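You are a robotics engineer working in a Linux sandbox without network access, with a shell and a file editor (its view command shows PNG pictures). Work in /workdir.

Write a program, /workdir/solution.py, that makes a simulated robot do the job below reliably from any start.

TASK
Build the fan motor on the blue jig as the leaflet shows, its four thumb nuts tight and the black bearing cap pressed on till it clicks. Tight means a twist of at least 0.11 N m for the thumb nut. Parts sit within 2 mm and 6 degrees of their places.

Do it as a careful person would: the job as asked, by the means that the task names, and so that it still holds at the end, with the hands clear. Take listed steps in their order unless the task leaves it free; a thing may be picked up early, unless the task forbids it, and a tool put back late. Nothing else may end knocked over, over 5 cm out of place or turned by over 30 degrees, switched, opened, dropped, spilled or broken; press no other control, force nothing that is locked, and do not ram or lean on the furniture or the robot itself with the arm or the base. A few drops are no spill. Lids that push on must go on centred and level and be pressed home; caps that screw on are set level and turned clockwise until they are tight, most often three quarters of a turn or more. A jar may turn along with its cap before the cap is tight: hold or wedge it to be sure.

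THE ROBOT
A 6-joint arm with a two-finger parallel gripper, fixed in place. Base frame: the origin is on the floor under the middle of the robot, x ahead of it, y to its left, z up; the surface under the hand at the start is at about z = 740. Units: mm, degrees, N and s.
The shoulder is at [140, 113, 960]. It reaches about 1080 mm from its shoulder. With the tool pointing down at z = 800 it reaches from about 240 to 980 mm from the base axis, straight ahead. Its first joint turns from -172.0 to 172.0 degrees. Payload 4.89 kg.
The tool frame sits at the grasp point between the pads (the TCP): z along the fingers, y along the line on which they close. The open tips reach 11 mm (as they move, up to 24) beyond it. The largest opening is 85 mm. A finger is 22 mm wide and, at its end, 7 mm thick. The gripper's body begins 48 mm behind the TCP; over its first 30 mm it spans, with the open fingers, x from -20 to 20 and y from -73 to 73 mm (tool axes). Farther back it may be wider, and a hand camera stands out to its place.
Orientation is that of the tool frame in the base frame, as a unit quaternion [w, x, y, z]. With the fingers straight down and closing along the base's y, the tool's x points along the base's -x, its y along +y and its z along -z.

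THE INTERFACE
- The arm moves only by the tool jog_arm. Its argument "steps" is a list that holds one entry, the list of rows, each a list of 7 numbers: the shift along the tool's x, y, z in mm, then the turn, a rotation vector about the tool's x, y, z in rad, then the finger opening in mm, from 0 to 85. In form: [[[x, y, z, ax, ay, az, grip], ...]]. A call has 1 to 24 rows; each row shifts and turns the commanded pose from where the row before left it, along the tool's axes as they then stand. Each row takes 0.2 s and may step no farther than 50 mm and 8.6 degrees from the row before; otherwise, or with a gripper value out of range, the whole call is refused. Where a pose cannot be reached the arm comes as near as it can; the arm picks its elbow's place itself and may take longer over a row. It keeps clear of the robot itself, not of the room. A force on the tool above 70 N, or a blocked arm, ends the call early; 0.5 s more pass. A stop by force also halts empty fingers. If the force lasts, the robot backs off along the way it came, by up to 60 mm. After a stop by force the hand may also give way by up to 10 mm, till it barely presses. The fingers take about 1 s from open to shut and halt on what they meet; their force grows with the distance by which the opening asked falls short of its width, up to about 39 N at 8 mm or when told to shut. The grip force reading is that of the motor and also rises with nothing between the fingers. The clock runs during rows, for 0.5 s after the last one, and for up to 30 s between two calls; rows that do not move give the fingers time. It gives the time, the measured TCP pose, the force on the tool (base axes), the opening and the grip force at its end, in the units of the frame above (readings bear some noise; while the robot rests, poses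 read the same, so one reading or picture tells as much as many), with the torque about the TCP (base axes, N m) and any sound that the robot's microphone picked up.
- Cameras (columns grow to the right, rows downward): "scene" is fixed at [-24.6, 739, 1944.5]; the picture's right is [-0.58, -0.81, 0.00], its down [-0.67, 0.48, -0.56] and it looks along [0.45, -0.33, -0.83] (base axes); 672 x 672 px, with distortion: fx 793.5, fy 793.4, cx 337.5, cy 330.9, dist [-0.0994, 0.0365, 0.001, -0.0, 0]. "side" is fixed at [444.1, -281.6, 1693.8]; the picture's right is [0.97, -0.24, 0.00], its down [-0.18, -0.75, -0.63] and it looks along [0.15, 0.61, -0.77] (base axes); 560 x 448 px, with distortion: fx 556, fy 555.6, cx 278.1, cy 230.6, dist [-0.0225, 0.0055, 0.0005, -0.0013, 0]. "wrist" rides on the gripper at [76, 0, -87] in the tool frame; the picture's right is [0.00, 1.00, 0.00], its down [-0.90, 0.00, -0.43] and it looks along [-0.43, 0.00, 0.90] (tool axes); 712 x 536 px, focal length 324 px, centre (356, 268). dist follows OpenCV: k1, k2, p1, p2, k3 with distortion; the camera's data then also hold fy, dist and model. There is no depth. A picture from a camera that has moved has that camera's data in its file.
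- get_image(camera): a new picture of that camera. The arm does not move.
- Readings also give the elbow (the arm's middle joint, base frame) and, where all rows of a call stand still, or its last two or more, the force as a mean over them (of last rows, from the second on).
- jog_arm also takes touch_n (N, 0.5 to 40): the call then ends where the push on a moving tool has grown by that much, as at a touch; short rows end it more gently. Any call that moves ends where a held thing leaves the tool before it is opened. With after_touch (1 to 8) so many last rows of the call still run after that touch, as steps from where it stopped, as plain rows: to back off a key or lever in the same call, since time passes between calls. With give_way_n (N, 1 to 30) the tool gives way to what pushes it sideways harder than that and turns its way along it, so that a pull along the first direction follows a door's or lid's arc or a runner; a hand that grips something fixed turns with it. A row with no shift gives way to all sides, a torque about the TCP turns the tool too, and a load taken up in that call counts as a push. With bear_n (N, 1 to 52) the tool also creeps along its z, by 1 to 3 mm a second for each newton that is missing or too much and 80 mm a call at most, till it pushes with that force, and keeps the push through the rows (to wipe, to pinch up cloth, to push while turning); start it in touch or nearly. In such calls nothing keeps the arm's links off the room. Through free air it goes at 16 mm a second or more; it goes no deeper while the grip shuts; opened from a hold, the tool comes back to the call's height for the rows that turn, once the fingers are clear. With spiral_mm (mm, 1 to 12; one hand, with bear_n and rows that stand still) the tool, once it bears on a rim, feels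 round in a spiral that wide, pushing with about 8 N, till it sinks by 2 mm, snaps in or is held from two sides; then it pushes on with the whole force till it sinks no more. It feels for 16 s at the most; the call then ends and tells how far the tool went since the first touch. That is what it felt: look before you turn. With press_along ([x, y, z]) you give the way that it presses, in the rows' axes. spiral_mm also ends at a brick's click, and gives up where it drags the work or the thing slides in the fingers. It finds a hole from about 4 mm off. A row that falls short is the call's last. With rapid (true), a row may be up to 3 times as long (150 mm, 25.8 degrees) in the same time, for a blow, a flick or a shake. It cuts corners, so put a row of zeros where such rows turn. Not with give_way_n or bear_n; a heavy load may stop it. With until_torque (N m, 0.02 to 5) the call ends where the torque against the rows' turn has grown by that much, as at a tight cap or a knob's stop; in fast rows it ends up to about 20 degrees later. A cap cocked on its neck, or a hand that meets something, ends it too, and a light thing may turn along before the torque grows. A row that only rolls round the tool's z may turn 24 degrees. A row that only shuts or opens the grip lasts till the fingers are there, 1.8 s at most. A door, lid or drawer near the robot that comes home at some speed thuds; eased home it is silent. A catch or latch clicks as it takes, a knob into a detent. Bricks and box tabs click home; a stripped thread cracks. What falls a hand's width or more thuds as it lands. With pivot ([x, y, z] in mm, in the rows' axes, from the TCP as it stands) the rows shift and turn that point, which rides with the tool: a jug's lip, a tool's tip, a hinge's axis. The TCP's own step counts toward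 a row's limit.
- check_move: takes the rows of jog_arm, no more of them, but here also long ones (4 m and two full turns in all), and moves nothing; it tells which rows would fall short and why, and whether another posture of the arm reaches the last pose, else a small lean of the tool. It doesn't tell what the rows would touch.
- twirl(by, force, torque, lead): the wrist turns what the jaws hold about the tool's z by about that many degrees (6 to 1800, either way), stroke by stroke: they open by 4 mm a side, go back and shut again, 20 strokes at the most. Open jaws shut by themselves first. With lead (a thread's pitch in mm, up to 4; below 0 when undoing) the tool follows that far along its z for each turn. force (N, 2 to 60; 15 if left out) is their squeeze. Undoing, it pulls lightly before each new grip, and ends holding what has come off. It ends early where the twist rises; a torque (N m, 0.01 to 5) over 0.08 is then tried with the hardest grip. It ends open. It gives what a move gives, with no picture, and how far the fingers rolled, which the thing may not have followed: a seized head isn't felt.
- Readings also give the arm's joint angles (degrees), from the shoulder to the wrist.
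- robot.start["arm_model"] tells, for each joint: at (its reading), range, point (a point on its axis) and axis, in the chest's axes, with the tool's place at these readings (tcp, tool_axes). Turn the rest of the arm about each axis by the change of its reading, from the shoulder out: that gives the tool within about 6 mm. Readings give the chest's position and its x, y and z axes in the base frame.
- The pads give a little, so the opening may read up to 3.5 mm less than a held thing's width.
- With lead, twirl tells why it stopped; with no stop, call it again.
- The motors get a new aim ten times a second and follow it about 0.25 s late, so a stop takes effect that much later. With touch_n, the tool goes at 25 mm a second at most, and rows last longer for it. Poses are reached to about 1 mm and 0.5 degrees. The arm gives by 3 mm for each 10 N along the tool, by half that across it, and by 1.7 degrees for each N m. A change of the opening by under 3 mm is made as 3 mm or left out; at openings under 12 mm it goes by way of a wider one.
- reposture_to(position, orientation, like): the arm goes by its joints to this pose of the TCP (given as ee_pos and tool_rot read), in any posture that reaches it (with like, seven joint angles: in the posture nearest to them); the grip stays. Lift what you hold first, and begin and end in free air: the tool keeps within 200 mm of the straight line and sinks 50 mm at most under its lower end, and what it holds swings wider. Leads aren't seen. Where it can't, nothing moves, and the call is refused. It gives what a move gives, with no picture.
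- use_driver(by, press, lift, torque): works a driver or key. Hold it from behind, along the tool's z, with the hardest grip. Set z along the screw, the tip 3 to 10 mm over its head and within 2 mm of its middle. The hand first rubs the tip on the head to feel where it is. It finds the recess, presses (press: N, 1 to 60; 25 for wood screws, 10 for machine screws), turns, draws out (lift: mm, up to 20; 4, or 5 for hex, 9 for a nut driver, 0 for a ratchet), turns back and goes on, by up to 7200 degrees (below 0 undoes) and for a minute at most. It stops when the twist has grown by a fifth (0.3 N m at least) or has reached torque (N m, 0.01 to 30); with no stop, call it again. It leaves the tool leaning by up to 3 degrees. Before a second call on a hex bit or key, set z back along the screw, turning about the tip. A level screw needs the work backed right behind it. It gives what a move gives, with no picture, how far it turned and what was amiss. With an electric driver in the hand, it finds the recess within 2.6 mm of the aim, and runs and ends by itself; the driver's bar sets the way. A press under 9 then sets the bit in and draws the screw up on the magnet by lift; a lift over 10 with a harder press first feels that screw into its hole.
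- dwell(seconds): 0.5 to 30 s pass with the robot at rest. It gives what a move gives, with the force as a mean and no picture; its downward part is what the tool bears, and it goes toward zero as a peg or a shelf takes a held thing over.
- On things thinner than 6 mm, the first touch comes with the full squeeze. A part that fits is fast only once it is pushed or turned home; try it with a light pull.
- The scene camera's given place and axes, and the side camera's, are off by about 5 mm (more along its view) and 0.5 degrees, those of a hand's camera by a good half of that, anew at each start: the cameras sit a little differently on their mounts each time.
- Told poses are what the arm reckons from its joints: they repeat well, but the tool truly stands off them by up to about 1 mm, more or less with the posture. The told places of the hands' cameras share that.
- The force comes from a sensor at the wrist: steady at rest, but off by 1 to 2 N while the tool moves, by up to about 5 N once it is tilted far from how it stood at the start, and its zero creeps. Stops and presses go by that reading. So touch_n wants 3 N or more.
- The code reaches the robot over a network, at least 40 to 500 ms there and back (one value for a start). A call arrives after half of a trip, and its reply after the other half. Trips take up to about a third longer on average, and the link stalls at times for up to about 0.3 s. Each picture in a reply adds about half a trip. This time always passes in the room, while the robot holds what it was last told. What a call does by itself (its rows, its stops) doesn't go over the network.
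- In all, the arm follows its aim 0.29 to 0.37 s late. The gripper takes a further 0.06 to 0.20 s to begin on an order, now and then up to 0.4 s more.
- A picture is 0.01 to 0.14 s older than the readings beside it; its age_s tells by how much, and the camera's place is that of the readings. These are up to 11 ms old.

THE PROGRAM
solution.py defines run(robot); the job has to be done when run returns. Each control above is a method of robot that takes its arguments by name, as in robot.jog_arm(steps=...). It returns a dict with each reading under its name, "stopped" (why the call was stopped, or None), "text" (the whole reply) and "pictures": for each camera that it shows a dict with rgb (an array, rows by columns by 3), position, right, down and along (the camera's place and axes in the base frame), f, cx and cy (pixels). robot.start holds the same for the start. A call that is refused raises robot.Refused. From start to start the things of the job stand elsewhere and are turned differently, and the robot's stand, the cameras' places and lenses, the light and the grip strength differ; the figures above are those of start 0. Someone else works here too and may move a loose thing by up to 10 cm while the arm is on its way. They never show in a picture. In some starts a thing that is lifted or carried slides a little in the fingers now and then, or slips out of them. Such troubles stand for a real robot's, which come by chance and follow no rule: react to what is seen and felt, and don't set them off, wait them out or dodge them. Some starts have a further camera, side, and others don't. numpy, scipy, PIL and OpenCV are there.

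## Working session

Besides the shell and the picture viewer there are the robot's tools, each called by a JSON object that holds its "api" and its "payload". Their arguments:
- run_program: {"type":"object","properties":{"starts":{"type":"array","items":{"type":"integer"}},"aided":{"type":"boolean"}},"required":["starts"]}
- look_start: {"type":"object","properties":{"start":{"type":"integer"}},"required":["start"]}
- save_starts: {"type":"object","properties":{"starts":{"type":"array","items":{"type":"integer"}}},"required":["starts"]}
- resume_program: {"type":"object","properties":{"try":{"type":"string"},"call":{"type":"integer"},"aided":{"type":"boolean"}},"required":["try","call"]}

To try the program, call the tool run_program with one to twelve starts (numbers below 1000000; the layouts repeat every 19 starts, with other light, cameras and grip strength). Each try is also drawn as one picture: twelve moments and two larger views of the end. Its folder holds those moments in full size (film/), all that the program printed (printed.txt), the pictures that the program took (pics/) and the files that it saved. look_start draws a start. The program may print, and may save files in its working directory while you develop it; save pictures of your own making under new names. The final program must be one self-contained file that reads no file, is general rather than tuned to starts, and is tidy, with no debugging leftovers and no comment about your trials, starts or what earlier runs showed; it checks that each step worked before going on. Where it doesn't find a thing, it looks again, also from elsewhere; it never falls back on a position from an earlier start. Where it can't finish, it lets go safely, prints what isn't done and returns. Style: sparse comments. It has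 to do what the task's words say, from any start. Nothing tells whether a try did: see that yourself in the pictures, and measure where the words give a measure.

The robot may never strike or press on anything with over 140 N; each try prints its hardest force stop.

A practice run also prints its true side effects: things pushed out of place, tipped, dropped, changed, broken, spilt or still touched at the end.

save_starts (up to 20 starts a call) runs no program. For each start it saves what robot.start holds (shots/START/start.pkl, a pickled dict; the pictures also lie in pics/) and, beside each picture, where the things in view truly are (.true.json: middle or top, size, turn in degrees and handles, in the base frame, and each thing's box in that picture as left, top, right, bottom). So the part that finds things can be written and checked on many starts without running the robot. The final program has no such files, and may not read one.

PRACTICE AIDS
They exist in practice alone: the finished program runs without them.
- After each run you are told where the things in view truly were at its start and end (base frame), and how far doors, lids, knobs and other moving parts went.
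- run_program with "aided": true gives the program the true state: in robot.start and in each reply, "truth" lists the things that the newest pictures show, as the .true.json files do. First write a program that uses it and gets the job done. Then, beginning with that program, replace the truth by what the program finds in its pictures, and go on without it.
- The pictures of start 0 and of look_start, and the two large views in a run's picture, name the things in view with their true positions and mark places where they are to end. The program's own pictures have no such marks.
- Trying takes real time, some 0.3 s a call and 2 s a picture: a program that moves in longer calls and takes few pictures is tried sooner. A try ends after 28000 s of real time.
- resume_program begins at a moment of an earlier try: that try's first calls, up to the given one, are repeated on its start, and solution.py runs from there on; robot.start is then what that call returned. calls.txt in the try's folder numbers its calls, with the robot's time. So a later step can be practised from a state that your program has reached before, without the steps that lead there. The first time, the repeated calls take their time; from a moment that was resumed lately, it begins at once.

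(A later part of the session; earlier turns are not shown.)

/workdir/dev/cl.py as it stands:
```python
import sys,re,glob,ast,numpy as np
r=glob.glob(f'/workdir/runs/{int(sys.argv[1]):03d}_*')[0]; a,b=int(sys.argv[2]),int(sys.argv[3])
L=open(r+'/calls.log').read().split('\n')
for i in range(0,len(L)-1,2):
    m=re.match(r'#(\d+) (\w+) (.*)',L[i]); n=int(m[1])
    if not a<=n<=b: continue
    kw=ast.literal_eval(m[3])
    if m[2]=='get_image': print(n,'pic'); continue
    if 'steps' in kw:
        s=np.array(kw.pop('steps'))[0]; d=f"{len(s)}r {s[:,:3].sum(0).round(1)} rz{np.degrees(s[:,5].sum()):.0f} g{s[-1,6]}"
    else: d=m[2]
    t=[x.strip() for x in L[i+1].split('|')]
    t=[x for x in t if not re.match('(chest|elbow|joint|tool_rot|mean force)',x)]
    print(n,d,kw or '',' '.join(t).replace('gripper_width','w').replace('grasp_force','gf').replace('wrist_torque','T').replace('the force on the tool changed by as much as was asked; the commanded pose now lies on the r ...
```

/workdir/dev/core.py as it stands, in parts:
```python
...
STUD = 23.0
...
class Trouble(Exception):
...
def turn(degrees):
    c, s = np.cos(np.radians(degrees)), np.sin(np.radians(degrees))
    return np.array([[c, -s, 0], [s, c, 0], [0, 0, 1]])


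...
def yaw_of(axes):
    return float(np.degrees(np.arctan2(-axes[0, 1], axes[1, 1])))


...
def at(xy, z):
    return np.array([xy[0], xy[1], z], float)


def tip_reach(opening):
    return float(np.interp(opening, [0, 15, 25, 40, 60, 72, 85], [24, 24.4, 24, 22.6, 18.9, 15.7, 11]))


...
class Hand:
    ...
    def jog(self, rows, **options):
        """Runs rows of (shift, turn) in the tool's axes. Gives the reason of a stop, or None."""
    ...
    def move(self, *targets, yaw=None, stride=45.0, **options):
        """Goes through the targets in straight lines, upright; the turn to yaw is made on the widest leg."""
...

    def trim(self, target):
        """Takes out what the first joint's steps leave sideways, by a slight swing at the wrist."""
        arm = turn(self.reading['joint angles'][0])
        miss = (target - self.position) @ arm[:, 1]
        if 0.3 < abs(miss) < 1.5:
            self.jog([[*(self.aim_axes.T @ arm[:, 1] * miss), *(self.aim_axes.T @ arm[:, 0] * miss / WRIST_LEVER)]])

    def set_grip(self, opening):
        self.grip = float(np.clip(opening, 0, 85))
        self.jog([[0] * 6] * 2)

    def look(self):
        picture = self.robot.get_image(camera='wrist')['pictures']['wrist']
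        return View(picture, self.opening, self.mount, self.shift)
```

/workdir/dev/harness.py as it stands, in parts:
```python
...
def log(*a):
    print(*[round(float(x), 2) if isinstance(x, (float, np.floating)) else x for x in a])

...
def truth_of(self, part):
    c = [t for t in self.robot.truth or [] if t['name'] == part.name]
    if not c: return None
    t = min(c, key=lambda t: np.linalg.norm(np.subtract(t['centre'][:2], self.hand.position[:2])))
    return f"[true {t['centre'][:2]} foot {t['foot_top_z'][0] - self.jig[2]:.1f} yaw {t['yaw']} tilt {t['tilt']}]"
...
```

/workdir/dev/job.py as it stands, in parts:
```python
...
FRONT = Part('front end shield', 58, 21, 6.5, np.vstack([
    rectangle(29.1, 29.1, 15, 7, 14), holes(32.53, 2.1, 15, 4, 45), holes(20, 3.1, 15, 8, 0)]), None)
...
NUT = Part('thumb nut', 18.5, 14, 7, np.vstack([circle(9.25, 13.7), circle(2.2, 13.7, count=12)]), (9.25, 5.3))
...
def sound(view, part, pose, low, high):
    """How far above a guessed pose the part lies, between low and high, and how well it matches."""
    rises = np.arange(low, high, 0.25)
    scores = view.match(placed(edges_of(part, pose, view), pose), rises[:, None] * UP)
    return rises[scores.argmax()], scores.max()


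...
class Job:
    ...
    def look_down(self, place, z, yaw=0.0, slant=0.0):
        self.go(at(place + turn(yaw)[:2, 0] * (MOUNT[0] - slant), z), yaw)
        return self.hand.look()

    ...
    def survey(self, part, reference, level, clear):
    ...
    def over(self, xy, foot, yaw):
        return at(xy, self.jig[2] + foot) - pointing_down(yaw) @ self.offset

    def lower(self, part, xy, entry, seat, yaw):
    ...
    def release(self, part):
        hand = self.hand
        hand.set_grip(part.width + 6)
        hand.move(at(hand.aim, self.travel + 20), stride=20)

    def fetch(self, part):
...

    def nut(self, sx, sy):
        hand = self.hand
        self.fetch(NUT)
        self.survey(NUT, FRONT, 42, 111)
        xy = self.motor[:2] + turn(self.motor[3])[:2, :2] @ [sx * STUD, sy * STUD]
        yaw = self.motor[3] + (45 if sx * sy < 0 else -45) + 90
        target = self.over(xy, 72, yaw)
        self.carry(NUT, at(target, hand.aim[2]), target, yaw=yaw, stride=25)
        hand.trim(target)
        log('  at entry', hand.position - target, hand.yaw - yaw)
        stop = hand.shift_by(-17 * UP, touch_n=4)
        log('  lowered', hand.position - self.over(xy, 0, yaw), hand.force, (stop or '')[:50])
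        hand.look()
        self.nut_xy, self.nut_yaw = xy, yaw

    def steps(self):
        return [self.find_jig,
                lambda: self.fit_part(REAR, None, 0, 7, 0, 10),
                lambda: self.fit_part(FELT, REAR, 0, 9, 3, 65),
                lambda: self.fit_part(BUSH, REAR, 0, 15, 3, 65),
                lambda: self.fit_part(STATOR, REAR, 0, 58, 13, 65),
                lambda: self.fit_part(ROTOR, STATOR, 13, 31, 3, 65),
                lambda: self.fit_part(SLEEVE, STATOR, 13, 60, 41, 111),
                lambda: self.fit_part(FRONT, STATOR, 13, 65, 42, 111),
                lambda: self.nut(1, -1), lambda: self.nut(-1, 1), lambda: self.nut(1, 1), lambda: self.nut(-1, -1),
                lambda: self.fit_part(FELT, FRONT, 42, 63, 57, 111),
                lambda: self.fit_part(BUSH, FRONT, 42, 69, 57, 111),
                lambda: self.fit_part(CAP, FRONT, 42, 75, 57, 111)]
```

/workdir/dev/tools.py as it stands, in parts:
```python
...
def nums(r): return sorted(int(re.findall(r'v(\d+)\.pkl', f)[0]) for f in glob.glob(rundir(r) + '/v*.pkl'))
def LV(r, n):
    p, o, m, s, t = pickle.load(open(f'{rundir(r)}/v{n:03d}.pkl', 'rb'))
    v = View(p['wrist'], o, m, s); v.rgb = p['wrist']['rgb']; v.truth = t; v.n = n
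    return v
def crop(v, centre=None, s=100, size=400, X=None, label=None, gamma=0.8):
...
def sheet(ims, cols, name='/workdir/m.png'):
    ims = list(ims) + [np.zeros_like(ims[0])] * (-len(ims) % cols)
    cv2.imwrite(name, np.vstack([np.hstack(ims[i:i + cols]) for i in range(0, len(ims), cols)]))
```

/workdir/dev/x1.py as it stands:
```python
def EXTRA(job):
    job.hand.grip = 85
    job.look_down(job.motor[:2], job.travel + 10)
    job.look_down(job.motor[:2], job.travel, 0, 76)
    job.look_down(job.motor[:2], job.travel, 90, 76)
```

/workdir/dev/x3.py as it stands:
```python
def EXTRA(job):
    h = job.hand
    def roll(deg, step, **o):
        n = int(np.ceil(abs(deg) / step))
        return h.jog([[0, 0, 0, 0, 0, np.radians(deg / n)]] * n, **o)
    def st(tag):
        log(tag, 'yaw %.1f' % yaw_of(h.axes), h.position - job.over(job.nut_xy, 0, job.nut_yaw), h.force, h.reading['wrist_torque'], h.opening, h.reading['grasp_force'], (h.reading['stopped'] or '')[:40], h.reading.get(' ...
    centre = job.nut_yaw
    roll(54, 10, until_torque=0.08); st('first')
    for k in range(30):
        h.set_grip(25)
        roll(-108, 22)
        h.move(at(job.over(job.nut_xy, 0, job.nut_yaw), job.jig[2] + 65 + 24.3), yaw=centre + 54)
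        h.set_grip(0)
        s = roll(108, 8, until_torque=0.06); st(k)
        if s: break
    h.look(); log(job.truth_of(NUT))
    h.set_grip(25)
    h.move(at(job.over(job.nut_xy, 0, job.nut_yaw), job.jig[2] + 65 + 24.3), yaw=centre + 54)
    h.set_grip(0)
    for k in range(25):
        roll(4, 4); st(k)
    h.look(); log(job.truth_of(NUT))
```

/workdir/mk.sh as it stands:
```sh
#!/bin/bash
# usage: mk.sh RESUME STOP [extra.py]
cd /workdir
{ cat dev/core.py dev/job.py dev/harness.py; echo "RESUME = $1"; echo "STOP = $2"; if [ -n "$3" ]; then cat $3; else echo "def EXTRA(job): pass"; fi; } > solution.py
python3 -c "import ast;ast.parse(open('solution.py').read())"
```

{"api": "resume_program", "payload": {"try": "011_start1", "call": 171, "aided": true}}

```text
start 1: the program ran to its end; ended at 368 s after 73 calls; force stops 0; side effects: mo nut3 is still touched; picture: runs/013_start1/film.png
truly, at the start (base frame, mm): motor jig middle [720.0, 265.0, 752.0], turned -90.0 degrees; rear end shield middle [630.0, 461.0, 776.0], turned -93.0 degrees; wound stator middle [738.0, 456.0, 762.0], turned -93.0 degrees; rotor middle [756.0, 20.0, 798.0], turned -90.0 degrees; spacer sleeve middle [756.0, 82.0, 749.0], turned -90.0 degrees; front end shield middle [743.0, 552.0, 754.0], turned -93.0 degrees; felt oil ring middle [614.0, 582.0, 750.0], turned -93.0 degrees; bronze bush middle [690.0, 82.0, 753.0], turned -90.0 degrees; felt oil ring middle [656.0, 532.0, 750.0], turned -93.0 degrees; bronze bush middle [690.0, 20.0, 753.0], turned -90.0 degrees; bearing cap middle [756.0, -42.0, 754.0], turned -90.0 degrees; thumb nut middle [624.0, 82.0, 751.0], turned -90.0 degrees; thumb nut middle [624.0, 20.0, 751.0], turned -90.0 degrees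; thumb nut middle [624.0, -42.0, 751.0], turned -90.0 degrees; thumb nut middle [690.0, -42.0, 751.0], turned -90.0 degrees
truly, at the end (base frame, mm): motor jig middle [720.0, 265.0, 752.0], turned -90.0 degrees; rear end shield middle [720.0, 265.0, 791.0], turned -89.0 degrees; wound stator middle [720.0, 266.0, 790.0], turned -89.0 degrees; rotor middle [720.0, 266.0, 815.0], turned -115.0 degrees; front end shield middle [720.0, 266.0, 811.0], turned -89.0 degrees; felt oil ring middle [614.0, 582.0, 750.0], turned -93.0 degrees; bronze bush middle [690.0, 82.0, 753.0], turned -90.0 degrees; bearing cap middle [756.0, -42.0, 754.0], turned -90.0 degrees; thumb nut middle [624.0, 82.0, 751.0], turned -90.0 degrees; thumb nut middle [624.0, 20.0, 751.0], turned -90.0 degrees; thumb nut middle [624.0, -42.0, 751.0], turned -90.0 degrees; thumb nut middle [743.0, 243.0, 825.0], turned -140.0 degrees; rotor tray middle [690.0, 20.0, 751.0], turned -90.0 degrees; motor leaflet middle [1020.0, 281.0, 873.0], turned -86.0 degrees; motor casting tray middle [687.0, 506.0, 746.0], turned -93.0 degrees
62.75] [ 2.  -4.1  1.8] [0.01, -0.12, 0.01] 18.0 44.7  None
4 yaw 78.3 [-0.39 11.6  62.95] [ 1.2 -3.7  2.5] [-0.28, -0.18, 0.03] 18.0 45.2  None
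5 yaw 143.6 [-3.99 17.5  62.05] [-1.4  2.2 -0.8] [0.0, 0.16, -0.01] 7.5 44.5 stopped in row 8: the torque grew by the None
[true [757.0, 238.0] foot 57.1 yaw -128.0 tilt 13]
0 yaw -179.5 [ 0.21  2.   58.35] [ 1.1 -0.9 -1.7] [0.0, 0.09, 0.02] 18.8 45.3  None
1 yaw 176.3 [ 0.21  1.9  58.25] [ 0.3  0.2 -1. ] [-0.14, -0.01, 0.02] 18.8 45.0  None
2 yaw 172.4 [ 0.51  2.2  58.35] [ 0.3 -0.9 -0.3] [-0.11, 0.05, 0.02] 18.8 45.1  None
3 yaw 168.3 [ 0.41  2.1  58.25] [ 0.7 -0.4 -1. ] [-0.1, 0.04, 0.02] 18.8 44.9  None
4 yaw 164.6 [ 0.21  2.   58.35] [ 2.3 -1.8 -1.3] [-0.06, 0.01, 0.02] 18.8 44.9  None
5 yaw 160.3 [ 0.21  1.9  58.25] [ 0.3 -0.3 -1. ] [-0.06, 0.05, 0.01] 18.8 44.6  None
6 yaw 156.5 [ 0.21  1.9  58.25] [ 0.1 -1.  -1. ] [-0.09, 0.04, 0.02] 18.8 45.1  None
7 yaw 152.5 [ 0.21  1.9  58.25] [-0.4 -1.4 -1.1] [-0.01, -0.01, 0.02] 18.8 44.9  None
8 yaw 148.3 [ 0.21  1.8  58.25] [ 0.  -1.1 -1.1] [-0.04, 0.04, 0.01] 18.8 44.8  None
9 yaw 144.5 [ 0.11  2.1  58.45] [ 0.4 -3.7 -0.6] [-0.1, 0.08, 0.02] 18.8 44.2  None
10 yaw 140.4 [ 0.41  1.8  58.35] [-1.1 -2.4 -1. ] [-0.14, 0.07, 0.02] 18.8 44.6  None
11 yaw 136.5 [ 0.31  2.2  58.65] [-0.5 -3.3 -0.8] [-0.2, 0.01, 0.01] 18.8 45.1  None
12 yaw 132.4 [ 0.21  2.   58.55] [ 0.1 -4.1 -0.9] [-0.1, 0.06, 0.02] 18.8 45.1  None
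13 yaw 128.5 [ 0.11  1.8  58.45] [ 0.1 -4.5 -0.6] [-0.09, 0.13, 0.02] 18.8 44.7  None
14 yaw 124.3 [ 0.51  1.7  58.35] [-1.6 -2.8 -1. ] [-0.34, -0.02, 0.03] 18.8 45.3  None
15 yaw 120.4 [ 0.11  1.7  58.55] [ 2.3 -2.7 -0.3] [-0.16, 0.18, 0.01] 18.8 44.5  None
16 yaw 116.5 [ 0.01  2.1  58.65] [ 0.6 -3.4 -1.1] [-0.18, 0.13, 0.02] 18.8 44.5  None
17 yaw 112.3 [ 0.21  1.7  58.45] [-1.1 -3.  -1.1] [-0.2, 0.22, 0.02] 18.8 44.6  None
18 yaw 108.6 [ 0.01  1.8  58.55] [ 0.7 -4.1 -1.2] [-0.22, 0.22, 0.03] 18.8 44.9  None
19 yaw 104.4 [ 0.01  1.9  58.55] [ 0.3 -4.  -0.9] [-0.23, 0.17, 0.02] 18.8 44.8  None
20 yaw 100.5 [ 0.01  1.7  58.45] [-1.1 -3.2 -1.2] [-0.2, 0.27, 0.01] 18.8 45.1  None
21 yaw 96.5 [ 0.01  1.7  58.45] [-1.8 -4.  -0.6] [-0.08, 0.18, 0.02] 18.8 45.3  None
22 yaw 92.4 [-0.09  1.7  58.45] [-1.7 -3.3 -1.4] [-0.17, 0.2, 0.02] 18.8 44.6  None
23 yaw 88.5 [-0.09  1.6  58.35] [-2.1 -3.4 -0.7] [-0.14, 0.17, 0.02] 18.8 45.0  None
24 yaw 84.3 [-0.29  1.6  58.35] [-0.6 -3.2 -1.1] [-0.24, 0.22, 0.01] 18.8 44.6  None
[true [743.0, 243.0] foot 60.1 yaw -140.0 tilt 0]
```

```bash
cd /workdir && head -9 runs/013_start1/printed.txt | cut -c1-200; python3 dev/cl.py 13 171 190 | cut -c1-260
```

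```text
--- step 9 call 171 t 255.6
first yaw 80.6 [-0.09  0.5  61.25] [-2.   1.7 -0.6] [0.0, 0.12, 0.02] 18.8 45.1  None
0 yaw 76.7 [ 0.01  2.9  61.25] [ 0.2 -1.9 -1. ] [-0.01, 0.15, 0.01] 18.8 44.9  None
1 yaw 77.1 [-0.29  4.6  61.55] [-0.2 -3.2  0.2] [-0.24, -0.17, 0.01] 18.8 44.8  None
2 yaw 77.3 [ 0.01  7.   62.75] [-0.6 -4.8  2.4] [-0.08, -0.15, 0.02] 18.5 45.1  None
3 yaw 78.2 [-0.79  9.5  62.75] [ 2.  -4.1  1.8] [0.01, -0.12, 0.01] 18.0 44.7  None
4 yaw 78.3 [-0.39 11.6  62.95] [ 1.2 -3.7  2.5] [-0.28, -0.18, 0.03] 18.0 45.2  None
5 yaw 143.6 [-3.99 17.5  62.05] [-1.4  2.2 -0.8] [0.0, 0.16, -0.01] 7.5 44.5 stopped in row 8: the torque grew by the None
[true [757.0, 238.0] foot 57.1 yaw -128.0 tilt 13]
172 6r [0. 0. 0.] rz55 g0.0 {'until_torque': 0.08} t: 257.9 ee_pos: [743.3,241.1,850.8] force: [-2.0,1.7,-0.6] T: [0.0,0.12,0.02] w: 18.8 gf: 45.1
173 2r [0. 0. 0.] rz0 g25.0  t: 259.4 ee_pos: [743.4,240.9,850.9] force: [0.6,0.3,-0.4] T: [-0.03,0.1,0.0] w: 24.8 gf: 0.0
174 5r [0. 0. 0.] rz-109 g25.0  t: 261.2 ee_pos: [743.6,242.4,850.9] force: [0.7,0.0,-1.6] T: [0.01,0.11,0.01] w: 24.8 gf: 0.0 out of reach,approached as far as the arm can: row 5 (row 5: joint 6 at its end (1 is at the shoulder); short by 1.0 mm and 4.0 degre
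175 24r [-0.6 -0.1  1.9] rz-179 g25.0  t: 262.3 ee_pos: [743.7,242.1,850.8] force: [0.5,0.1,-1.4] T: [-0.01,0.08,0.0] w: 24.8 gf: 0.1 out of reach,approached as far as the arm can: row 1 (row 1: joint 6 at its end (1 is at the shoulder); short by 1.0 mm and 7.
176 24r [0.6 0.  1.9] rz-179 g25.0  t: 263.3 ee_pos: [743.4,243.6,850.8] force: [0.4,-0.6,-1.3] T: [0.1,0.07,-0.01] w: 24.8 gf: 0.0 out of reach,approached as far as the arm can: row 1 (row 1: joint 6 at its end (1 is at the shoulder); short by 1.0 mm and 7.0 
177 1r [0.  0.  0.1] rz-7 g25.0  t: 264.4 ee_pos: [742.7,244.0,850.8] force: [0.2,0.1,-1.2] T: [-0.01,0.04,-0.01] w: 24.8 gf: 0.0 out of reach,approached as far as the arm can: row 1 (row 1: joint 6 at its end (1 is at the shoulder); short by 1.0 mm and 7.0 de
178 2r [0. 0. 0.] rz0 g0.0  t: 266.3 ee_pos: [743.1,243.6,851.1] force: [-1.4,-2.3,-0.6] T: [-0.17,0.07,-0.01] w: 18.8 gf: 44.8
179 14r [0. 0. 0.] rz104 g0.0 {'until_torque': 0.06} t: 271.2 ee_pos: [743.4,243.5,850.8] force: [0.2,-1.9,-1.0] T: [-0.01,0.15,0.01] w: 18.8 gf: 44.9
180 2r [0. 0. 0.] rz0 g25.0  t: 272.6 ee_pos: [743.2,244.8,850.9] force: [-0.1,-0.1,-0.9] T: [0.01,0.0,0.0] w: 24.8 gf: 0.1
181 5r [0. 0. 0.] rz-109 g25.0  t: 274.5 ee_pos: [743.4,244.7,850.9] force: [0.2,0.5,-1.0] T: [-0.08,0.04,0.0] w: 24.8 gf: 0.1
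182 24r [-1.1  0.2  1.7] rz-179 g25.0  t: 275.5 ee_pos: [743.4,244.6,850.9] force: [0.0,0.4,-0.9] T: [-0.07,0.01,-0.01] w: 24.8 gf: 0.1 out of reach,approached as far as the arm can: row 1 (row 1: joint 6 at its end (1 is at the shoulder); short by 1.0 mm and 
183 24r [ 1.1 -0.3  1.7] rz-179 g25.0  t: 276.6 ee_pos: [743.1,246.1,851.0] force: [0.1,0.2,-0.9] T: [-0.08,0.02,0.0] w: 24.8 gf: 0.3 out of reach,approached as far as the arm can: row 1 (row 1: joint 6 at its end (1 is at the shoulder); short by 1.0 mm and 7.
184 1r [0.  0.1 0.1] rz-7 g25.0  t: 277.6 ee_pos: [743.1,246.1,851.0] force: [0.2,0.2,-0.9] T: [-0.09,0.04,-0.01] w: 24.8 gf: 0.1 out of reach,approached as far as the arm can: row 1 (row 1: joint 6 at its end (1 is at the shoulder); short by 1.0 mm and 7.0 de
185 2r [0. 0. 0.] rz0 g0.0  t: 279.5 ee_pos: [742.7,245.2,851.6] force: [-0.3,-4.8,0.8] T: [-0.22,-0.03,-0.02] w: 18.8 gf: 44.7
186 14r [0. 0. 0.] rz104 g0.0 {'until_torque': 0.06} t: 284.0 ee_pos: [743.1,245.2,851.1] force: [-0.2,-3.2,0.2] T: [-0.24,-0.17,0.01] w: 18.8 gf: 44.8
187 2r [0. 0. 0.] rz0 g25.0  t: 285.4 ee_pos: [743.0,246.6,851.5] force: [0.0,0.1,-0.7] T: [-0.03,0.01,-0.01] w: 24.8 gf: 0.1
188 5r [0. 0. 0.] rz-109 g25.0  t: 287.2 ee_pos: [742.7,246.2,851.2] force: [0.1,-0.8,-1.2] T: [-0.03,0.08,-0.02] w: 24.8 gf: 0.8
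189 24r [-1.7  0.1  1.9] rz-179 g25.0  t: 288.3 ee_pos: [742.7,246.7,851.3] force: [0.7,-2.8,-0.9] T: [-0.09,0.1,-0.02] w: 25.2 gf: 2.2 out of reach,approached as far as the arm can: row 1 (row 1: joint 6 at its end (1 is at the shoulder); short by 1.0 mm and 
190 24r [ 1.7 -0.1  1.9] rz-179 g25.0  t: 289.3 ee_pos: [742.7,247.0,851.5] force: [0.5,-3.1,-0.7] T: [-0.1,0.08,-0.02] w: 25.2 gf: 2.1 out of reach,approached as far as the arm can: row 1 (row 1: joint 6 at its end (1 is at the shoulder); short by 1.0 mm and 
```

```bash
cd /workdir && sed -i 's/centre = job.nut_yaw/centre = job.nut_yaw - 180/; s/roll(-108, 22)/roll(-108 if k else 72, 22)/' dev/x3.py && sed -i "s/yaw = self.motor\[3\] + (45 if sx \* sy < 0 else -45) + 90/yaw = self.motor[3] + (-45 if sx * sy < 0 else 45)/" dev/job.py && ./mk.sh "('011_start1',9)" 9 dev/x3.py
```

```text
(no output)
```

{"api": "resume_program", "payload": {"try": "011_start1", "call": 171, "aided": true}}

```text
start 1: the program ran to its end; ended at 297 s after 36 calls; force stops 0; side effects: mo nut3 is still touched; picture: runs/014_start1/film.png
truly, at the start (base frame, mm): motor jig middle [720.0, 265.0, 752.0], turned -90.0 degrees; rear end shield middle [630.0, 461.0, 776.0], turned -93.0 degrees; wound stator middle [738.0, 456.0, 762.0], turned -93.0 degrees; rotor middle [756.0, 20.0, 798.0], turned -90.0 degrees; spacer sleeve middle [756.0, 82.0, 749.0], turned -90.0 degrees; front end shield middle [743.0, 552.0, 754.0], turned -93.0 degrees; felt oil ring middle [614.0, 582.0, 750.0], turned -93.0 degrees; bronze bush middle [690.0, 82.0, 753.0], turned -90.0 degrees; felt oil ring middle [656.0, 532.0, 750.0], turned -93.0 degrees; bronze bush middle [690.0, 20.0, 753.0], turned -90.0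 degrees; bearing cap middle [756.0, -42.0, 754.0], turned -90.0 degrees; thumb nut middle [624.0, 82.0, 751.0], turned -90.0 degrees; thumb nut middle [624.0, 20.0, 751.0], turned -90.0 degrees; thumb nut middle [624.0, -42.0, 751.0], turned -90.0 degrees; thumb nut middle [690.0, -42.0, 751.0], turned -90.0 degrees
truly, at the end (base frame, mm): motor jig middle [720.0, 265.0, 752.0], turned -90.0 degrees; rear end shield middle [729.0, 265.0, 798.0], turned -89.0 degrees; wound stator middle [730.0, 265.0, 797.0], turned -89.0 degrees; rotor middle [738.0, 265.0, 821.0], turned -89.0 degrees; spacer sleeve middle [736.0, 265.0, 812.0], turned -89.0 degrees; front end shield middle [736.0, 265.0, 816.0], turned -89.0 degrees; felt oil ring middle [614.0, 582.0, 750.0], turned -93.0 degrees; bronze bush middle [690.0, 82.0, 753.0], turned -90.0 degrees; bearing cap middle [756.0, -42.0, 754.0], turned -90.0 degrees; thumb nut middle [624.0, 82.0, 751.0], turned -90.0 degrees; thumb nut middle [624.0, 20.0, 751.0], turned -90.0 degrees; thumb nut middle [624.0, -42.0, 751.0], turned -90.0 degrees; thumb nut middle [762.0, 243.0, 825.0], turned -1.0 degrees; rotor tray middle [690.0, 20.0, 751.0], turned -90.0 degrees; motor leaflet middle [1020.0, 281.0, 873.0], turned -86.0 degrees; motor casting tray middle [687.0, 506.0, 746.0], turned -93.0 degrees
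--- step 9 call 171 t 255.6
first yaw 80.5 [-0.09  0.5  61.25] [-2.3  1.3 -0.6] [0.04, 0.08, 0.01] 18.8 45.1  None
0 yaw -13.3 [-0.79  0.1  59.45] [-0.5  0.6  0.1] [-0.05, -0.03, 0.06] 0.0 36.0 stopped in row 3: the held thing left th None
[true [766.0, 242.0] foot 55.1 yaw 5.0 tilt 21]
0 yaw 4.5 [-0.09  0.   58.15] [-1.4  0.6 -0.8] [-0.05, 0.08, 0.0] 0.0 34.8 stopped in row 1: the held thing left th None
1 yaw 0.5 [-0.49  0.2  58.05] [-0.5  0.3 -1.3] [-0.02, 0.07, 0.02] 0.0 35.0  None
2 yaw -3.3 [-0.69  0.2  58.45] [-1.  -0.1 -0.3] [0.01, -0.04, 0.04] 0.0 35.6  None
3 yaw -7.5 [ 0.21 -0.4  58.85] [-0.7  0.5  1.5] [-0.09, -0.08, 0.05] 0.0 35.8  None
4 yaw -11.2 [-0.29 -0.3  59.35] [0.2 0.2 1.7] [-0.15, 0.04, 0.07] 0.0 35.3  None
5 yaw -15.1 [-0.09 -0.1  59.55] [0.  0.4 2.5] [-0.14, -0.04, 0.09] 0.0 35.2  None
6 yaw -19.6 [ 0.21 -0.4  59.85] [-0.1 -0.3  3.4] [-0.11, -0.08, 0.07] 0.0 35.0  None
7 yaw -23.2 [ 0.21 -0.6  59.15] [-0.3 -0.1  2.7] [0.03, 0.01, 0.02] 0.0 35.2  None
8 yaw -27.5 [-0.09  0.2  59.05] [-0.2  0.2  1.3] [0.01, 0.02, 0.01] 0.0 35.8  None
9 yaw -31.5 [-0.19 -0.2  58.75] [-0.8 -0.4  1.5] [0.07, -0.06, 0.02] 0.0 35.1  None
10 yaw -35.4 [-0.39 -0.2  58.65] [-0.2  0.1  1.2] [-0.03, 0.02, 0.03] 0.0 34.7  None
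11 yaw -39.4 [-0.39 -0.3  58.55] [-0.5 -0.6  0.8] [0.01, 0.02, 0.03] 0.0 35.2  None
12 yaw -43.5 [-0.59 -0.5  58.35] [-0.8 -0.2  2.1] [-0.04, -0.02, 0.04] 0.0 35.1  None
13 yaw -47.5 [-0.39 -0.1  58.45] [-0.9  0.1  1.8] [-0.07, -0.04, 0.02] 0.0 35.0  None
14 yaw -51.4 [-0.49 -0.4  58.45] [-0.4 -0.6  2. ] [-0.02, 0.02, 0.05] 0.0 35.3  None
15 yaw -55.4 [-0.49 -0.6  58.55] [-0.5 -0.9  1.7] [0.06, 0.05, 0.03] 0.0 34.6  None
16 yaw -59.5 [-0.39 -0.7  58.55] [-0.7 -1.1  1.8] [0.08, -0.02, 0.03] 0.0 34.9  None
17 yaw -63.3 [-0.09 -0.6  58.65] [-0.7 -1.6  2.2] [-0.08, 0.1, 0.03] 0.0 35.0  None
18 yaw -67.6 [ 0.51 -0.4  58.15] [-1.8 -0.7  1.6] [-0.12, -0.01, -0.03] 0.0 35.1  None
19 yaw -71.4 [-0.29  0.   58.45] [-1.7  1.  -0.9] [-0.05, 0.03, 0.01] 0.0 35.3  None
20 yaw -75.6 [-0.69 -0.1  58.55] [-1.4  0.8 -0.8] [-0.05, 0.08, 0.01] 0.0 34.3  None
21 yaw -79.4 [-0.39 -0.5  58.15] [-1.4  0.9 -0.6] [-0.06, 0.06, 0.01] 0.0 35.2  None
22 yaw -83.4 [-0.59  0.2  58.25] [-1.2  0.9 -0.7] [0.0, 0.1, 0.01] 0.0 34.7  None
23 yaw -87.3 [-0.39 -0.2  58.55] [-1.8  0.9 -0.5] [-0.07, 0.03, 0.02] 0.0 35.2  None
24 yaw -91.5 [-0.19 -0.4  58.45] [-1.1  1.1 -0.8] [0.01, 0.11, 0.02] 0.0 34.9  None
[true [762.0, 243.0] foot 57.1 yaw -1.0 tilt 17]
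```

```bash
cd /workdir && cut -c1-150 runs/014_start1/printed.txt | head -30; grep -i -o "sound[^|]*\|heard[^|]*" runs/014_start1/calls.log | head
```

```text
--- step 9 call 171 t 255.6
first yaw 80.5 [-0.09  0.5  61.25] [-2.3  1.3 -0.6] [0.04, 0.08, 0.01] 18.8 45.1  None
0 yaw -13.3 [-0.79  0.1  59.45] [-0.5  0.6  0.1] [-0.05, -0.03, 0.06] 0.0 36.0 stopped in row 3: the held thing left th None
[true [766.0, 242.0] foot 55.1 yaw 5.0 tilt 21]
0 yaw 4.5 [-0.09  0.   58.15] [-1.4  0.6 -0.8] [-0.05, 0.08, 0.0] 0.0 34.8 stopped in row 1: the held thing left th None
1 yaw 0.5 [-0.49  0.2  58.05] [-0.5  0.3 -1.3] [-0.02, 0.07, 0.02] 0.0 35.0  None
2 yaw -3.3 [-0.69  0.2  58.45] [-1.  -0.1 -0.3] [0.01, -0.04, 0.04] 0.0 35.6  None
3 yaw -7.5 [ 0.21 -0.4  58.85] [-0.7  0.5  1.5] [-0.09, -0.08, 0.05] 0.0 35.8  None
4 yaw -11.2 [-0.29 -0.3  59.35] [0.2 0.2 1.7] [-0.15, 0.04, 0.07] 0.0 35.3  None
5 yaw -15.1 [-0.09 -0.1  59.55] [0.  0.4 2.5] [-0.14, -0.04, 0.09] 0.0 35.2  None
6 yaw -19.6 [ 0.21 -0.4  59.85] [-0.1 -0.3  3.4] [-0.11, -0.08, 0.07] 0.0 35.0  None
7 yaw -23.2 [ 0.21 -0.6  59.15] [-0.3 -0.1  2.7] [0.03, 0.01, 0.02] 0.0 35.2  None
8 yaw -27.5 [-0.09  0.2  59.05] [-0.2  0.2  1.3] [0.01, 0.02, 0.01] 0.0 35.8  None
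9 yaw -31.5 [-0.19 -0.2  58.75] [-0.8 -0.4  1.5] [0.07, -0.06, 0.02] 0.0 35.1  None
10 yaw -35.4 [-0.39 -0.2  58.65] [-0.2  0.1  1.2] [-0.03, 0.02, 0.03] 0.0 34.7  None
11 yaw -39.4 [-0.39 -0.3  58.55] [-0.5 -0.6  0.8] [0.01, 0.02, 0.03] 0.0 35.2  None
12 yaw -43.5 [-0.59 -0.5  58.35] [-0.8 -0.2  2.1] [-0.04, -0.02, 0.04] 0.0 35.1  None
13 yaw -47.5 [-0.39 -0.1  58.45] [-0.9  0.1  1.8] [-0.07, -0.04, 0.02] 0.0 35.0  None
14 yaw -51.4 [-0.49 -0.4  58.45] [-0.4 -0.6  2. ] [-0.02, 0.02, 0.05] 0.0 35.3  None
15 yaw -55.4 [-0.49 -0.6  58.55] [-0.5 -0.9  1.7] [0.06, 0.05, 0.03] 0.0 34.6  None
16 yaw -59.5 [-0.39 -0.7  58.55] [-0.7 -1.1  1.8] [0.08, -0.02, 0.03] 0.0 34.9  None
17 yaw -63.3 [-0.09 -0.6  58.65] [-0.7 -1.6  2.2] [-0.08, 0.1, 0.03] 0.0 35.0  None
18 yaw -67.6 [ 0.51 -0.4  58.15] [-1.8 -0.7  1.6] [-0.12, -0.01, -0.03] 0.0 35.1  None
19 yaw -71.4 [-0.29  0.   58.45] [-1.7  1.  -0.9] [-0.05, 0.03, 0.01] 0.0 35.3  None
20 yaw -75.6 [-0.69 -0.1  58.55] [-1.4  0.8 -0.8] [-0.05, 0.08, 0.01] 0.0 34.3  None
21 yaw -79.4 [-0.39 -0.5  58.15] [-1.4  0.9 -0.6] [-0.06, 0.06, 0.01] 0.0 35.2  None
22 yaw -83.4 [-0.59  0.2  58.25] [-1.2  0.9 -0.7] [0.0, 0.1, 0.01] 0.0 34.7  None
23 yaw -87.3 [-0.39 -0.2  58.55] [-1.8  0.9 -0.5] [-0.07, 0.03, 0.02] 0.0 35.2  None
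24 yaw -91.5 [-0.19 -0.4  58.45] [-1.1  1.1 -0.8] [0.01, 0.11, 0.02] 0.0 34.9  None
[true [762.0, 243.0] foot 57.1 yaw -1.0 tilt 17]
```

```bash
cd /workdir && python3 dev/cl.py 14 171 179 | cut -c1-260; cat > t7.py <<'E'
exec(open('dev/tools.py').read())
ims=[crop(LV(11,171),s=200,size=600),crop(LV(14,nums(14)[0]),s=200,size=600)]
sheet(ims,2)
E
python3 t7.py; ls runs/014_start1/film
```

```text
172 6r [0. 0. 0.] rz55 g0.0 {'until_torque': 0.08} t: 257.9 ee_pos: [743.3,241.1,850.8] force: [-2.3,1.3,-0.6] T: [0.04,0.08,0.01] w: 18.8 gf: 45.1
173 2r [0. 0. 0.] rz0 g25.0  t: 259.4 ee_pos: [743.4,240.9,850.9] force: [0.6,0.3,-0.4] T: [-0.03,0.1,0.0] w: 24.8 gf: 0.0
174 4r [0. 0. 0.] rz71 g25.0  t: 261.1 ee_pos: [743.9,241.0,854.5] force: [-1.4,0.8,5.7] T: [0.42,0.09,0.12] w: 24.8 gf: 0.7
175 1r [0.1 0.  3.6] rz0 g25.0  t: 262.1 ee_pos: [744.4,240.4,854.0] force: [-1.7,-1.1,12.2] T: [0.56,0.14,0.1] w: 24.8 gf: 0.3
176 2r [0. 0. 0.] rz0 g0.0  t: 263.3 ee_pos: [742.9,240.3,847.2] force: [-2.3,-0.8,0.1] T: [0.01,0.02,-0.01] w: 0.0 gf: 35.0 stopped in row 1: the held thing left the tool; the commanded pose is now the measured one
177 14r [0. 0. 0.] rz104 g0.0 {'until_torque': 0.06} t: 265.2 ee_pos: [742.6,240.7,849.0] force: [-0.5,0.6,0.1] T: [-0.05,-0.03,0.06] w: 0.0 gf: 36.0 stopped in row 3: the held thing left the tool; the commanded pose is now the measured one
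178 pic
179 2r [0. 0. 0.] rz0 g25.0  t: 267.4 ee_pos: [742.9,239.6,849.7] force: [-0.2,-2.6,0.8] T: [0.0,-0.01,0.02] w: 25.2 gf: 0.0
00_256s.png
01_256s.png
02_270s.png
03_270s.png
04_270s.png
05_270s.png
06_285s.png
07_285s.png
08_285s.png
09_285s.png
10_297s.png
11_297s.png
```

View /workdir/m.png

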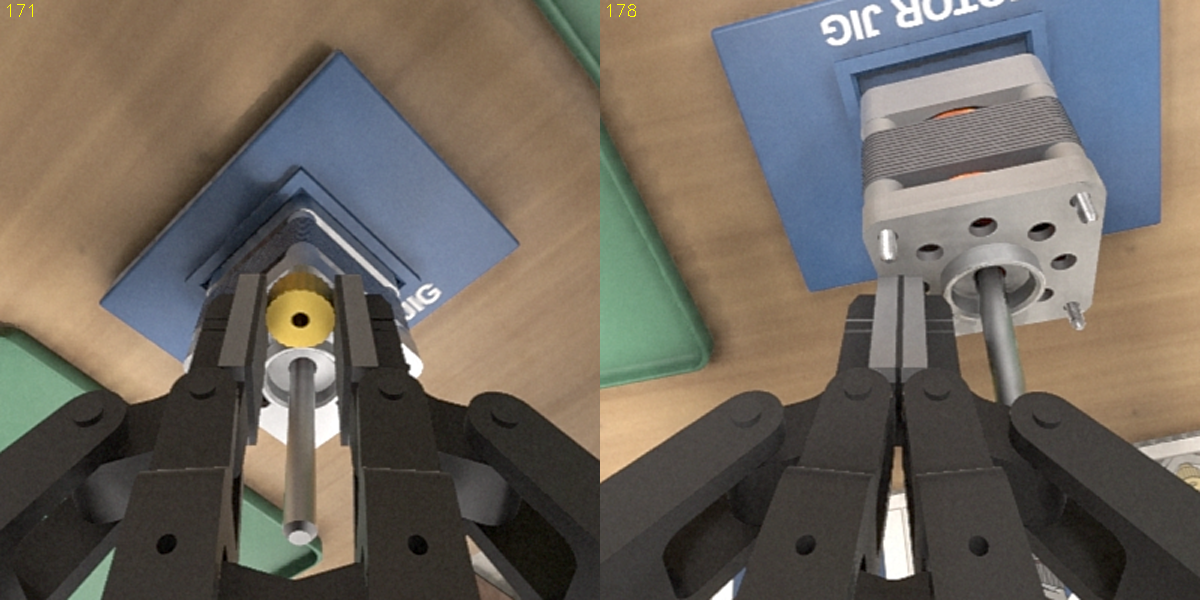

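```bash
cd /workdir && cat > dev/x3.py <<'E'
def EXTRA(job):
    h = job.hand
    def roll(deg, step, **o):
        n = int(np.ceil(abs(deg) / step))
        return h.jog([[0, 0, 0, 0, 0, np.radians(deg / n)]] * n, **o)
    def st(tag):
        log(tag, 'yaw %.1f' % yaw_of(h.axes), h.position - job.over(job.nut_xy, 0, job.nut_yaw), h.force, h.reading['wrist_torque'], h.opening, h.reading['grasp_force'], (h.reading['stopped'] or '')[:40], h.reading.get('sound'))
    centre = job.nut_yaw
    def back():
        h.set_grip(25)
        roll(h.yaw - centre - 45, 23)
        h.move(at(job.nut_xy, job.jig[2] + 65 + 24.3), yaw=centre + 45)
        h.set_grip(0)
    roll(45, 10, until_torque=0.08); st('first')
    for k in range(32):
        back()
        s = roll(90, 8, until_torque=0.06); st(k)
        if s: break
    h.look(); log(job.truth_of(NUT))
    back()
    for k in range(22):
        roll(4, 4); st(k)
    h.look(); log(job.truth_of(NUT))
E
./mk.sh "('011_start1',8)" 9 dev/x3.py
```

```text
(no output)
```

{"api": "resume_program", "payload": {"try": "011_start1", "call": 156, "aided": true}}

```text
start 1: the program ran to its end; ended at 518 s after 164 calls; force stops 0; side effects: mo nut3 is still touched; picture: runs/015_start1/film.png
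truly, at the start (base frame, mm): motor jig middle [720.0, 265.0, 752.0], turned -90.0 degrees; rear end shield middle [630.0, 461.0, 776.0], turned -93.0 degrees; wound stator middle [738.0, 456.0, 762.0], turned -93.0 degrees; rotor middle [756.0, 20.0, 798.0], turned -90.0 degrees; spacer sleeve middle [756.0, 82.0, 749.0], turned -90.0 degrees; front end shield middle [743.0, 552.0, 754.0], turned -93.0 degrees; felt oil ring middle [614.0, 582.0, 750.0], turned -93.0 degrees; bronze bush middle [690.0, 82.0, 753.0], turned -90.0 degrees; felt oil ring middle [656.0, 532.0, 750.0], turned -93.0 degrees; bronze bush middle [690.0, 20.0, 753.0], turned -90.0 degrees; bearing cap middle [756.0, -42.0, 754.0], turned -90.0 degrees; thumb nut middle [624.0, 82.0, 751.0], turned -90.0 degrees; thumb nut middle [624.0, 20.0, 751.0], turned -90.0 degrees; thumb nut middle [624.0, -42.0, 751.0], turned -90.0 degrees; thumb nut middle [690.0, -42.0, 751.0], turned -90.0 degrees
truly, at the end (base frame, mm): motor jig middle [720.0, 265.0, 752.0], turned -90.0 degrees; rear end shield middle [720.0, 265.0, 790.0], turned -91.0 degrees; wound stator middle [720.0, 265.0, 790.0], turned -91.0 degrees; rotor middle [719.0, 265.0, 815.0], turned -91.0 degrees; spacer sleeve middle [719.0, 266.0, 806.0], turned -91.0 degrees; front end shield middle [720.0, 265.0, 810.0], turned -91.0 degrees; felt oil ring middle [614.0, 582.0, 750.0], turned -93.0 degrees; bronze bush middle [690.0, 82.0, 753.0], turned -90.0 degrees; bearing cap middle [756.0, -42.0, 754.0], turned -90.0 degrees; thumb nut middle [624.0, 82.0, 751.0], turned -90.0 degrees; thumb nut middle [624.0, 20.0, 751.0], turned -90.0 degrees; thumb nut middle [624.0, -42.0, 751.0], turned -90.0 degrees; thumb nut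 middle [743.0, 241.0, 822.0], turned 166.0 degrees; rotor tray middle [690.0, 20.0, 751.0], turned -90.0 degrees; motor leaflet middle [1020.0, 281.0, 873.0], turned -86.0 degrees; motor casting tray middle [687.0, 506.0, 746.0], turned -93.0 degrees
5   0.41 57.87] [ 0.3  1.6 -1.2] [0.07, -0.05, 0.01] 18.0 45.1  None
19 yaw -90.6 [ 0.3   0.61 58.37] [ 0.9  2.4 -0.5] [0.07, -0.08, 0.02] 18.8 44.6  None
20 yaw -90.6 [ 0.4   0.31 58.37] [ 0.4  0.1 -0.3] [-0.01, 0.09, 0.01] 18.0 45.0  None
21 yaw -90.4 [ 0.4   0.51 58.47] [-0.4  0.  -1. ] [-0.04, -0.02, 0.02] 18.8 44.8  None
22 yaw -90.6 [ 0.4  -0.19 58.37] [-0.3 -0.2 -1. ] [0.04, 0.03, 0.02] 18.0 45.5  None
23 yaw -37.3 [ 0.4   0.31 58.77] [ 0.1  0.7 -1.6] [0.01, 0.09, -0.05] 18.8 44.8 stopped in row 6: the torque grew by the None
[true [743.0, 242.0] foot 57.1 yaw -129.0 tilt 0]
0 yaw -3.9 [ 0.4   0.31 58.67] [-0.4  0.8  1.4] [-0.12, 0.03, 0.06] 18.8 44.5  None
1 yaw -7.9 [ 0.4   0.31 58.67] [-0.4  0.   2.1] [0.0, 0.01, 0.06] 18.8 44.5  None
2 yaw -12.1 [ 0.3   0.31 58.67] [-0.1  0.5  1.7] [-0.09, 0.07, 0.08] 18.8 44.8  None
3 yaw -16.0 [ 0.3   0.31 58.67] [0.2 0.6 1.6] [-0.08, 0.12, 0.09] 18.8 45.0  None
4 yaw -19.9 [ 0.3   0.31 58.67] [-1.   1.2 -0.6] [-0.01, 0.03, 0.13] 18.8 44.6  None
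5 yaw -23.7 [ 0.3   0.31 58.67] [-0.3  0.7 -0.7] [-0.05, 0.07, 0.11] 18.8 45.0  None
6 yaw -28.0 [ 0.2   0.31 58.67] [-2.   1.2 -0.4] [0.04, 0.1, 0.07] 18.8 44.5  None
7 yaw -31.8 [ 0.2   0.31 58.67] [-0.8  0.1 -0.9] [0.03, 0.04, 0.13] 18.8 44.6  None
8 yaw -35.7 [ 0.3   0.21 58.67] [-2.5  1.6 -0.3] [-0.03, 0.1, 0.17] 18.8 44.9  None
9 yaw -40.0 [ 0.2   0.31 58.67] [-0.4  0.1 -0.9] [0.01, 0.05, 0.18] 18.8 44.7  None
10 yaw -43.8 [ 0.3   0.21 58.67] [-2.5  1.7 -1.2] [-0.07, 0.07, 0.2] 18.8 44.8  None
11 yaw -47.5 [ 0.1   0.31 58.67] [-2.6  2.  -0.6] [-0.11, 0.03, 0.21] 18.8 44.7  None
12 yaw -51.6 [ 0.3   0.31 58.67] [-1.1  1.4 -1.5] [-0.09, 0.05, 0.27] 18.8 44.5  None
13 yaw -55.5 [ 0.3   0.21 58.67] [-2.3  1.6 -0.3] [-0.02, 0.14, 0.27] 18.8 44.8  None
14 yaw -59.7 [ 0.3   0.11 58.67] [-2.3  1.9 -0.6] [-0.11, 0.1, 0.27] 18.8 44.8  None
15 yaw -63.8 [ 0.3  -0.09 58.67] [-0.2 -0.6 -0.7] [0.0, 0.0, 0.23] 18.8 45.0  None
16 yaw -67.6 [ 0.3  -0.09 58.67] [-0.2 -0.3 -0.6] [0.03, 0.01, 0.18] 18.8 44.8  None
17 yaw -71.8 [ 0.2  -0.09 58.67] [ 0.   0.2 -0.7] [-0.04, 0.06, 0.14] 18.8 45.2  None
18 yaw -76.0 [ 0.2  -0.19 58.67] [-0.2  0.3  1.3] [-0.07, 0.08, 0.1] 18.5 45.2  None
19 yaw -79.8 [ 0.1  -0.09 58.67] [ 0.2  1.1 -0.3] [-0.14, 0.05, 0.19] 18.0 44.9  None
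20 yaw -83.7 [ 0.1  -0.09 58.67] [ 0.5  0.5 -0.6] [-0.07, 0.08, 0.3] 18.0 44.7  None
21 yaw -87.6 [ 0.1  -0.09 58.67] [ 0.3  0.5 -1.1] [-0.09, 0.07, 0.31] 18.0 45.4  None
[true [743.0, 241.0] foot 57.1 yaw 166.0 tilt 0]
```

```bash
cd /workdir && cut -c1-130 runs/015_start1/printed.txt | head -40; grep -i -o "sound[^|]*\|heard[^|]*" runs/015_start1/calls.log | head
```

```text
--- step 8 call 156 t 233.3
thumb nut above [690.21 -41.59 744.22   0.  ] 0.96
  down [-0.16 -0.39  0.    0.  ] 0.75
  gripped 18.8 45.2 [ 0.4  0.  -0.5] offset [-0.42  0.11 31.  ] 0.0 0.64
  in hand -0.5 0.78 18.8 45.0 [true [790.0, 266.0] foot 132.1 yaw -90.0 tilt 0]
  motor [-0.13 -0.93 42.   -0.37] 0.87
  at entry [ 0.6   0.11 -0.03] -0.02
  lowered [ 0.3   0.91 61.17] [-0.1  0.4 -0.1] stopped in row 1: the force on the tool changed by
--- step 9 call 171 t 253.6
first yaw -90.8 [ 0.5   0.71 61.27] [ 2.1  2.5 -0.8] [0.03, 0.03, 0.03] 18.8 44.9  None
0 yaw -90.3 [ 0.4   0.11 58.07] [ 0.   0.4 -0.1] [-0.06, 0.04, 0.02] 18.0 44.6  None
1 yaw -90.7 [ 0.7   0.31 57.87] [-2.3  2.3 -0.8] [-0.06, 0.09, 0.02] 18.8 45.0  None
2 yaw -90.5 [ 0.6   0.31 57.77] [-1.7  2.  -1.2] [-0.06, 0.14, 0.01] 18.0 45.1  None
3 yaw -90.5 [ 0.5   0.01 57.97] [ 0.   0.3 -0.6] [-0.02, -0.02, 0.01] 18.8 44.2  None
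4 yaw -90.4 [ 0.5   0.21 57.77] [ 2.3  2.9 -0.9] [0.06, 0.01, 0.02] 18.0 45.0  None
5 yaw -90.4 [ 0.5   0.21 57.97] [ 0.3  0.1 -1.1] [-0.03, 0.08, 0.01] 18.8 45.0  None
6 yaw -90.5 [ 0.7   0.01 57.77] [ 0.3  1.3 -1.3] [-0.19, 0.08, 0.01] 18.0 44.6  None
7 yaw -90.6 [ 0.5   0.31 58.57] [-0.2  0.7 -1.6] [-0.01, 0.04, 0.02] 18.8 44.2  None
8 yaw -90.5 [ 0.7   0.61 58.07] [-1.5  3.8 -0.8] [0.01, 0.05, 0.01] 18.0 44.7  None
9 yaw -90.3 [ 0.6   0.21 58.37] [-0.1  0.  -0.8] [-0.02, 0.04, 0.02] 18.8 44.8  None
10 yaw -90.5 [ 0.6   0.41 58.37] [-0.1  0.1 -0.8] [0.02, 0.03, 0.02] 18.0 45.0  None
11 yaw -90.5 [ 0.3  -0.19 58.47] [-0.5  0.1 -1.1] [-0.02, 0.0, 0.02] 18.8 44.8  None
12 yaw -90.6 [ 0.4   0.41 58.47] [-0.3  0.  -0.5] [0.04, 0.0, 0.02] 18.0 44.9  None
13 yaw -90.3 [ 0.4   0.31 58.27] [-0.2 -0.1 -1.3] [-0.01, 0.03, 0.01] 18.8 44.4  None
14 yaw -90.5 [ 0.3  -0.09 58.27] [ 0.  -0.2 -1.5] [0.02, 0.07, 0.01] 18.0 44.9  None
15 yaw -90.4 [ 0.4   0.41 58.07] [-0.1  0.2 -1.2] [0.0, 0.03, 0.02] 18.8 44.9  None
16 yaw -90.5 [ 0.3   0.31 57.87] [ 2.1  2.5 -0.8] [-0.01, -0.02, 0.01] 18.0 45.3  None
17 yaw -90.3 [ 0.3   0.01 57.97] [-0.3  0.4 -1.3] [-0.05, 0.01, 0.03] 18.8 44.7  None
18 yaw -90.4 [ 0.5   0.41 57.87] [ 0.3  1.6 -1.2] [0.07, -0.05, 0.01] 18.0 45.1  None
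19 yaw -90.6 [ 0.3   0.61 58.37] [ 0.9  2.4 -0.5] [0.07, -0.08, 0.02] 18.8 44.6  None
20 yaw -90.6 [ 0.4   0.31 58.37] [ 0.4  0.1 -0.3] [-0.01, 0.09, 0.01] 18.0 45.0  None
21 yaw -90.4 [ 0.4   0.51 58.47] [-0.4  0.  -1. ] [-0.04, -0.02, 0.02] 18.8 44.8  None
22 yaw -90.6 [ 0.4  -0.19 58.37] [-0.3 -0.2 -1. ] [0.04, 0.03, 0.02] 18.0 45.5  None
23 yaw -37.3 [ 0.4   0.31 58.77] [ 0.1  0.7 -1.6] [0.01, 0.09, -0.05] 18.8 44.8 stopped in row 6: the torque grew by the None
[true [743.0, 242.0] foot 57.1 yaw -129.0 tilt 0]
0 yaw -3.9 [ 0.4   0.31 58.67] [-0.4  0.8  1.4] [-0.12, 0.03, 0.06] 18.8 44.5  None
1 yaw -7.9 [ 0.4   0.31 58.67] [-0.4  0.   2.1] [0.0, 0.01, 0.06] 18.8 44.5  None
2 yaw -12.1 [ 0.3   0.31 58.67] [-0.1  0.5  1.7] [-0.09, 0.07, 0.08] 18.8 44.8  None
3 yaw -16.0 [ 0.3   0.31 58.67] [0.2 0.6 1.6] [-0.08, 0.12, 0.09] 18.8 45.0  None
4 yaw -19.9 [ 0.3   0.31 58.67] [-1.   1.2 -0.6] [-0.01, 0.03, 0.13] 18.8 44.6  None
```

```bash
cd /workdir && python3 - <<'E'
s=open('dev/job.py').read()
a=s.index("    def nut(self, sx, sy):"); b=s.index("    def steps(self):")
s=s[:a]+'''    def nut(self, sx, sy):
        hand = self.hand
        self.fetch(NUT)
        self.survey(NUT, FRONT, 42, 111)
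        xy = self.motor[:2] + turn(self.motor[3])[:2, :2] @ [sx * STUD, sy * STUD]
        square = self.motor[3] + 45 * sx * sy
        self.lower(NUT, xy, 65, 61.2, square + 44)
        self.tighten(xy, square)
        self.release(NUT)
        view = self.look_down(self.motor[:2], self.travel + 20, slant=60)
        log('  placed', *sound(view, NUT, np.array([*xy, self.jig[2] + 57, 0]), -5, 10), self.truth_of(NUT))

    def tighten(self, xy, square):
        hand = self.hand
        for stroke in range(40):
            if hand.roll(hand.yaw - square + 44, until_torque=0.08):
                while hand.yaw > square - 42:
                    hand.roll(4)
                    log('   twist', stroke, hand.yaw - square, hand.reading['wrist_torque'][2], hand.opening)
                    if hand.reading['wrist_torque'][2] > 0.19:
                        return
            hand.set_grip(25)
            hand.move(at(xy, self.jig[2] + 65 + tip_reach(NUT.width)), yaw=square + 44)
            hand.set_grip(0)
        raise Trouble('nut')

'''+s[b:]
open('dev/job.py','w').write(s)
s=open('dev/core.py').read()
s=s.replace('''    def trim(self, target):''','''    def roll(self, degrees, **options):
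        """Turns the tool clockwise as seen from above."""
        count = int(max(1, np.ceil(abs(degrees) / 22.5)))
        return self.jog([[0, 0, 0, 0, 0, np.radians(degrees / count)]] * count, **options)

    def trim(self, target):''')
s=s.replace("self.jog([[0] * 6] * 2)\n\n    def look","self.jog([[0] * 6])\n\n    def look")
open('dev/core.py','w').write(s)
E
./mk.sh "('011_start1',8)" 99 dev/x1.py
```

```text
(no output)
```

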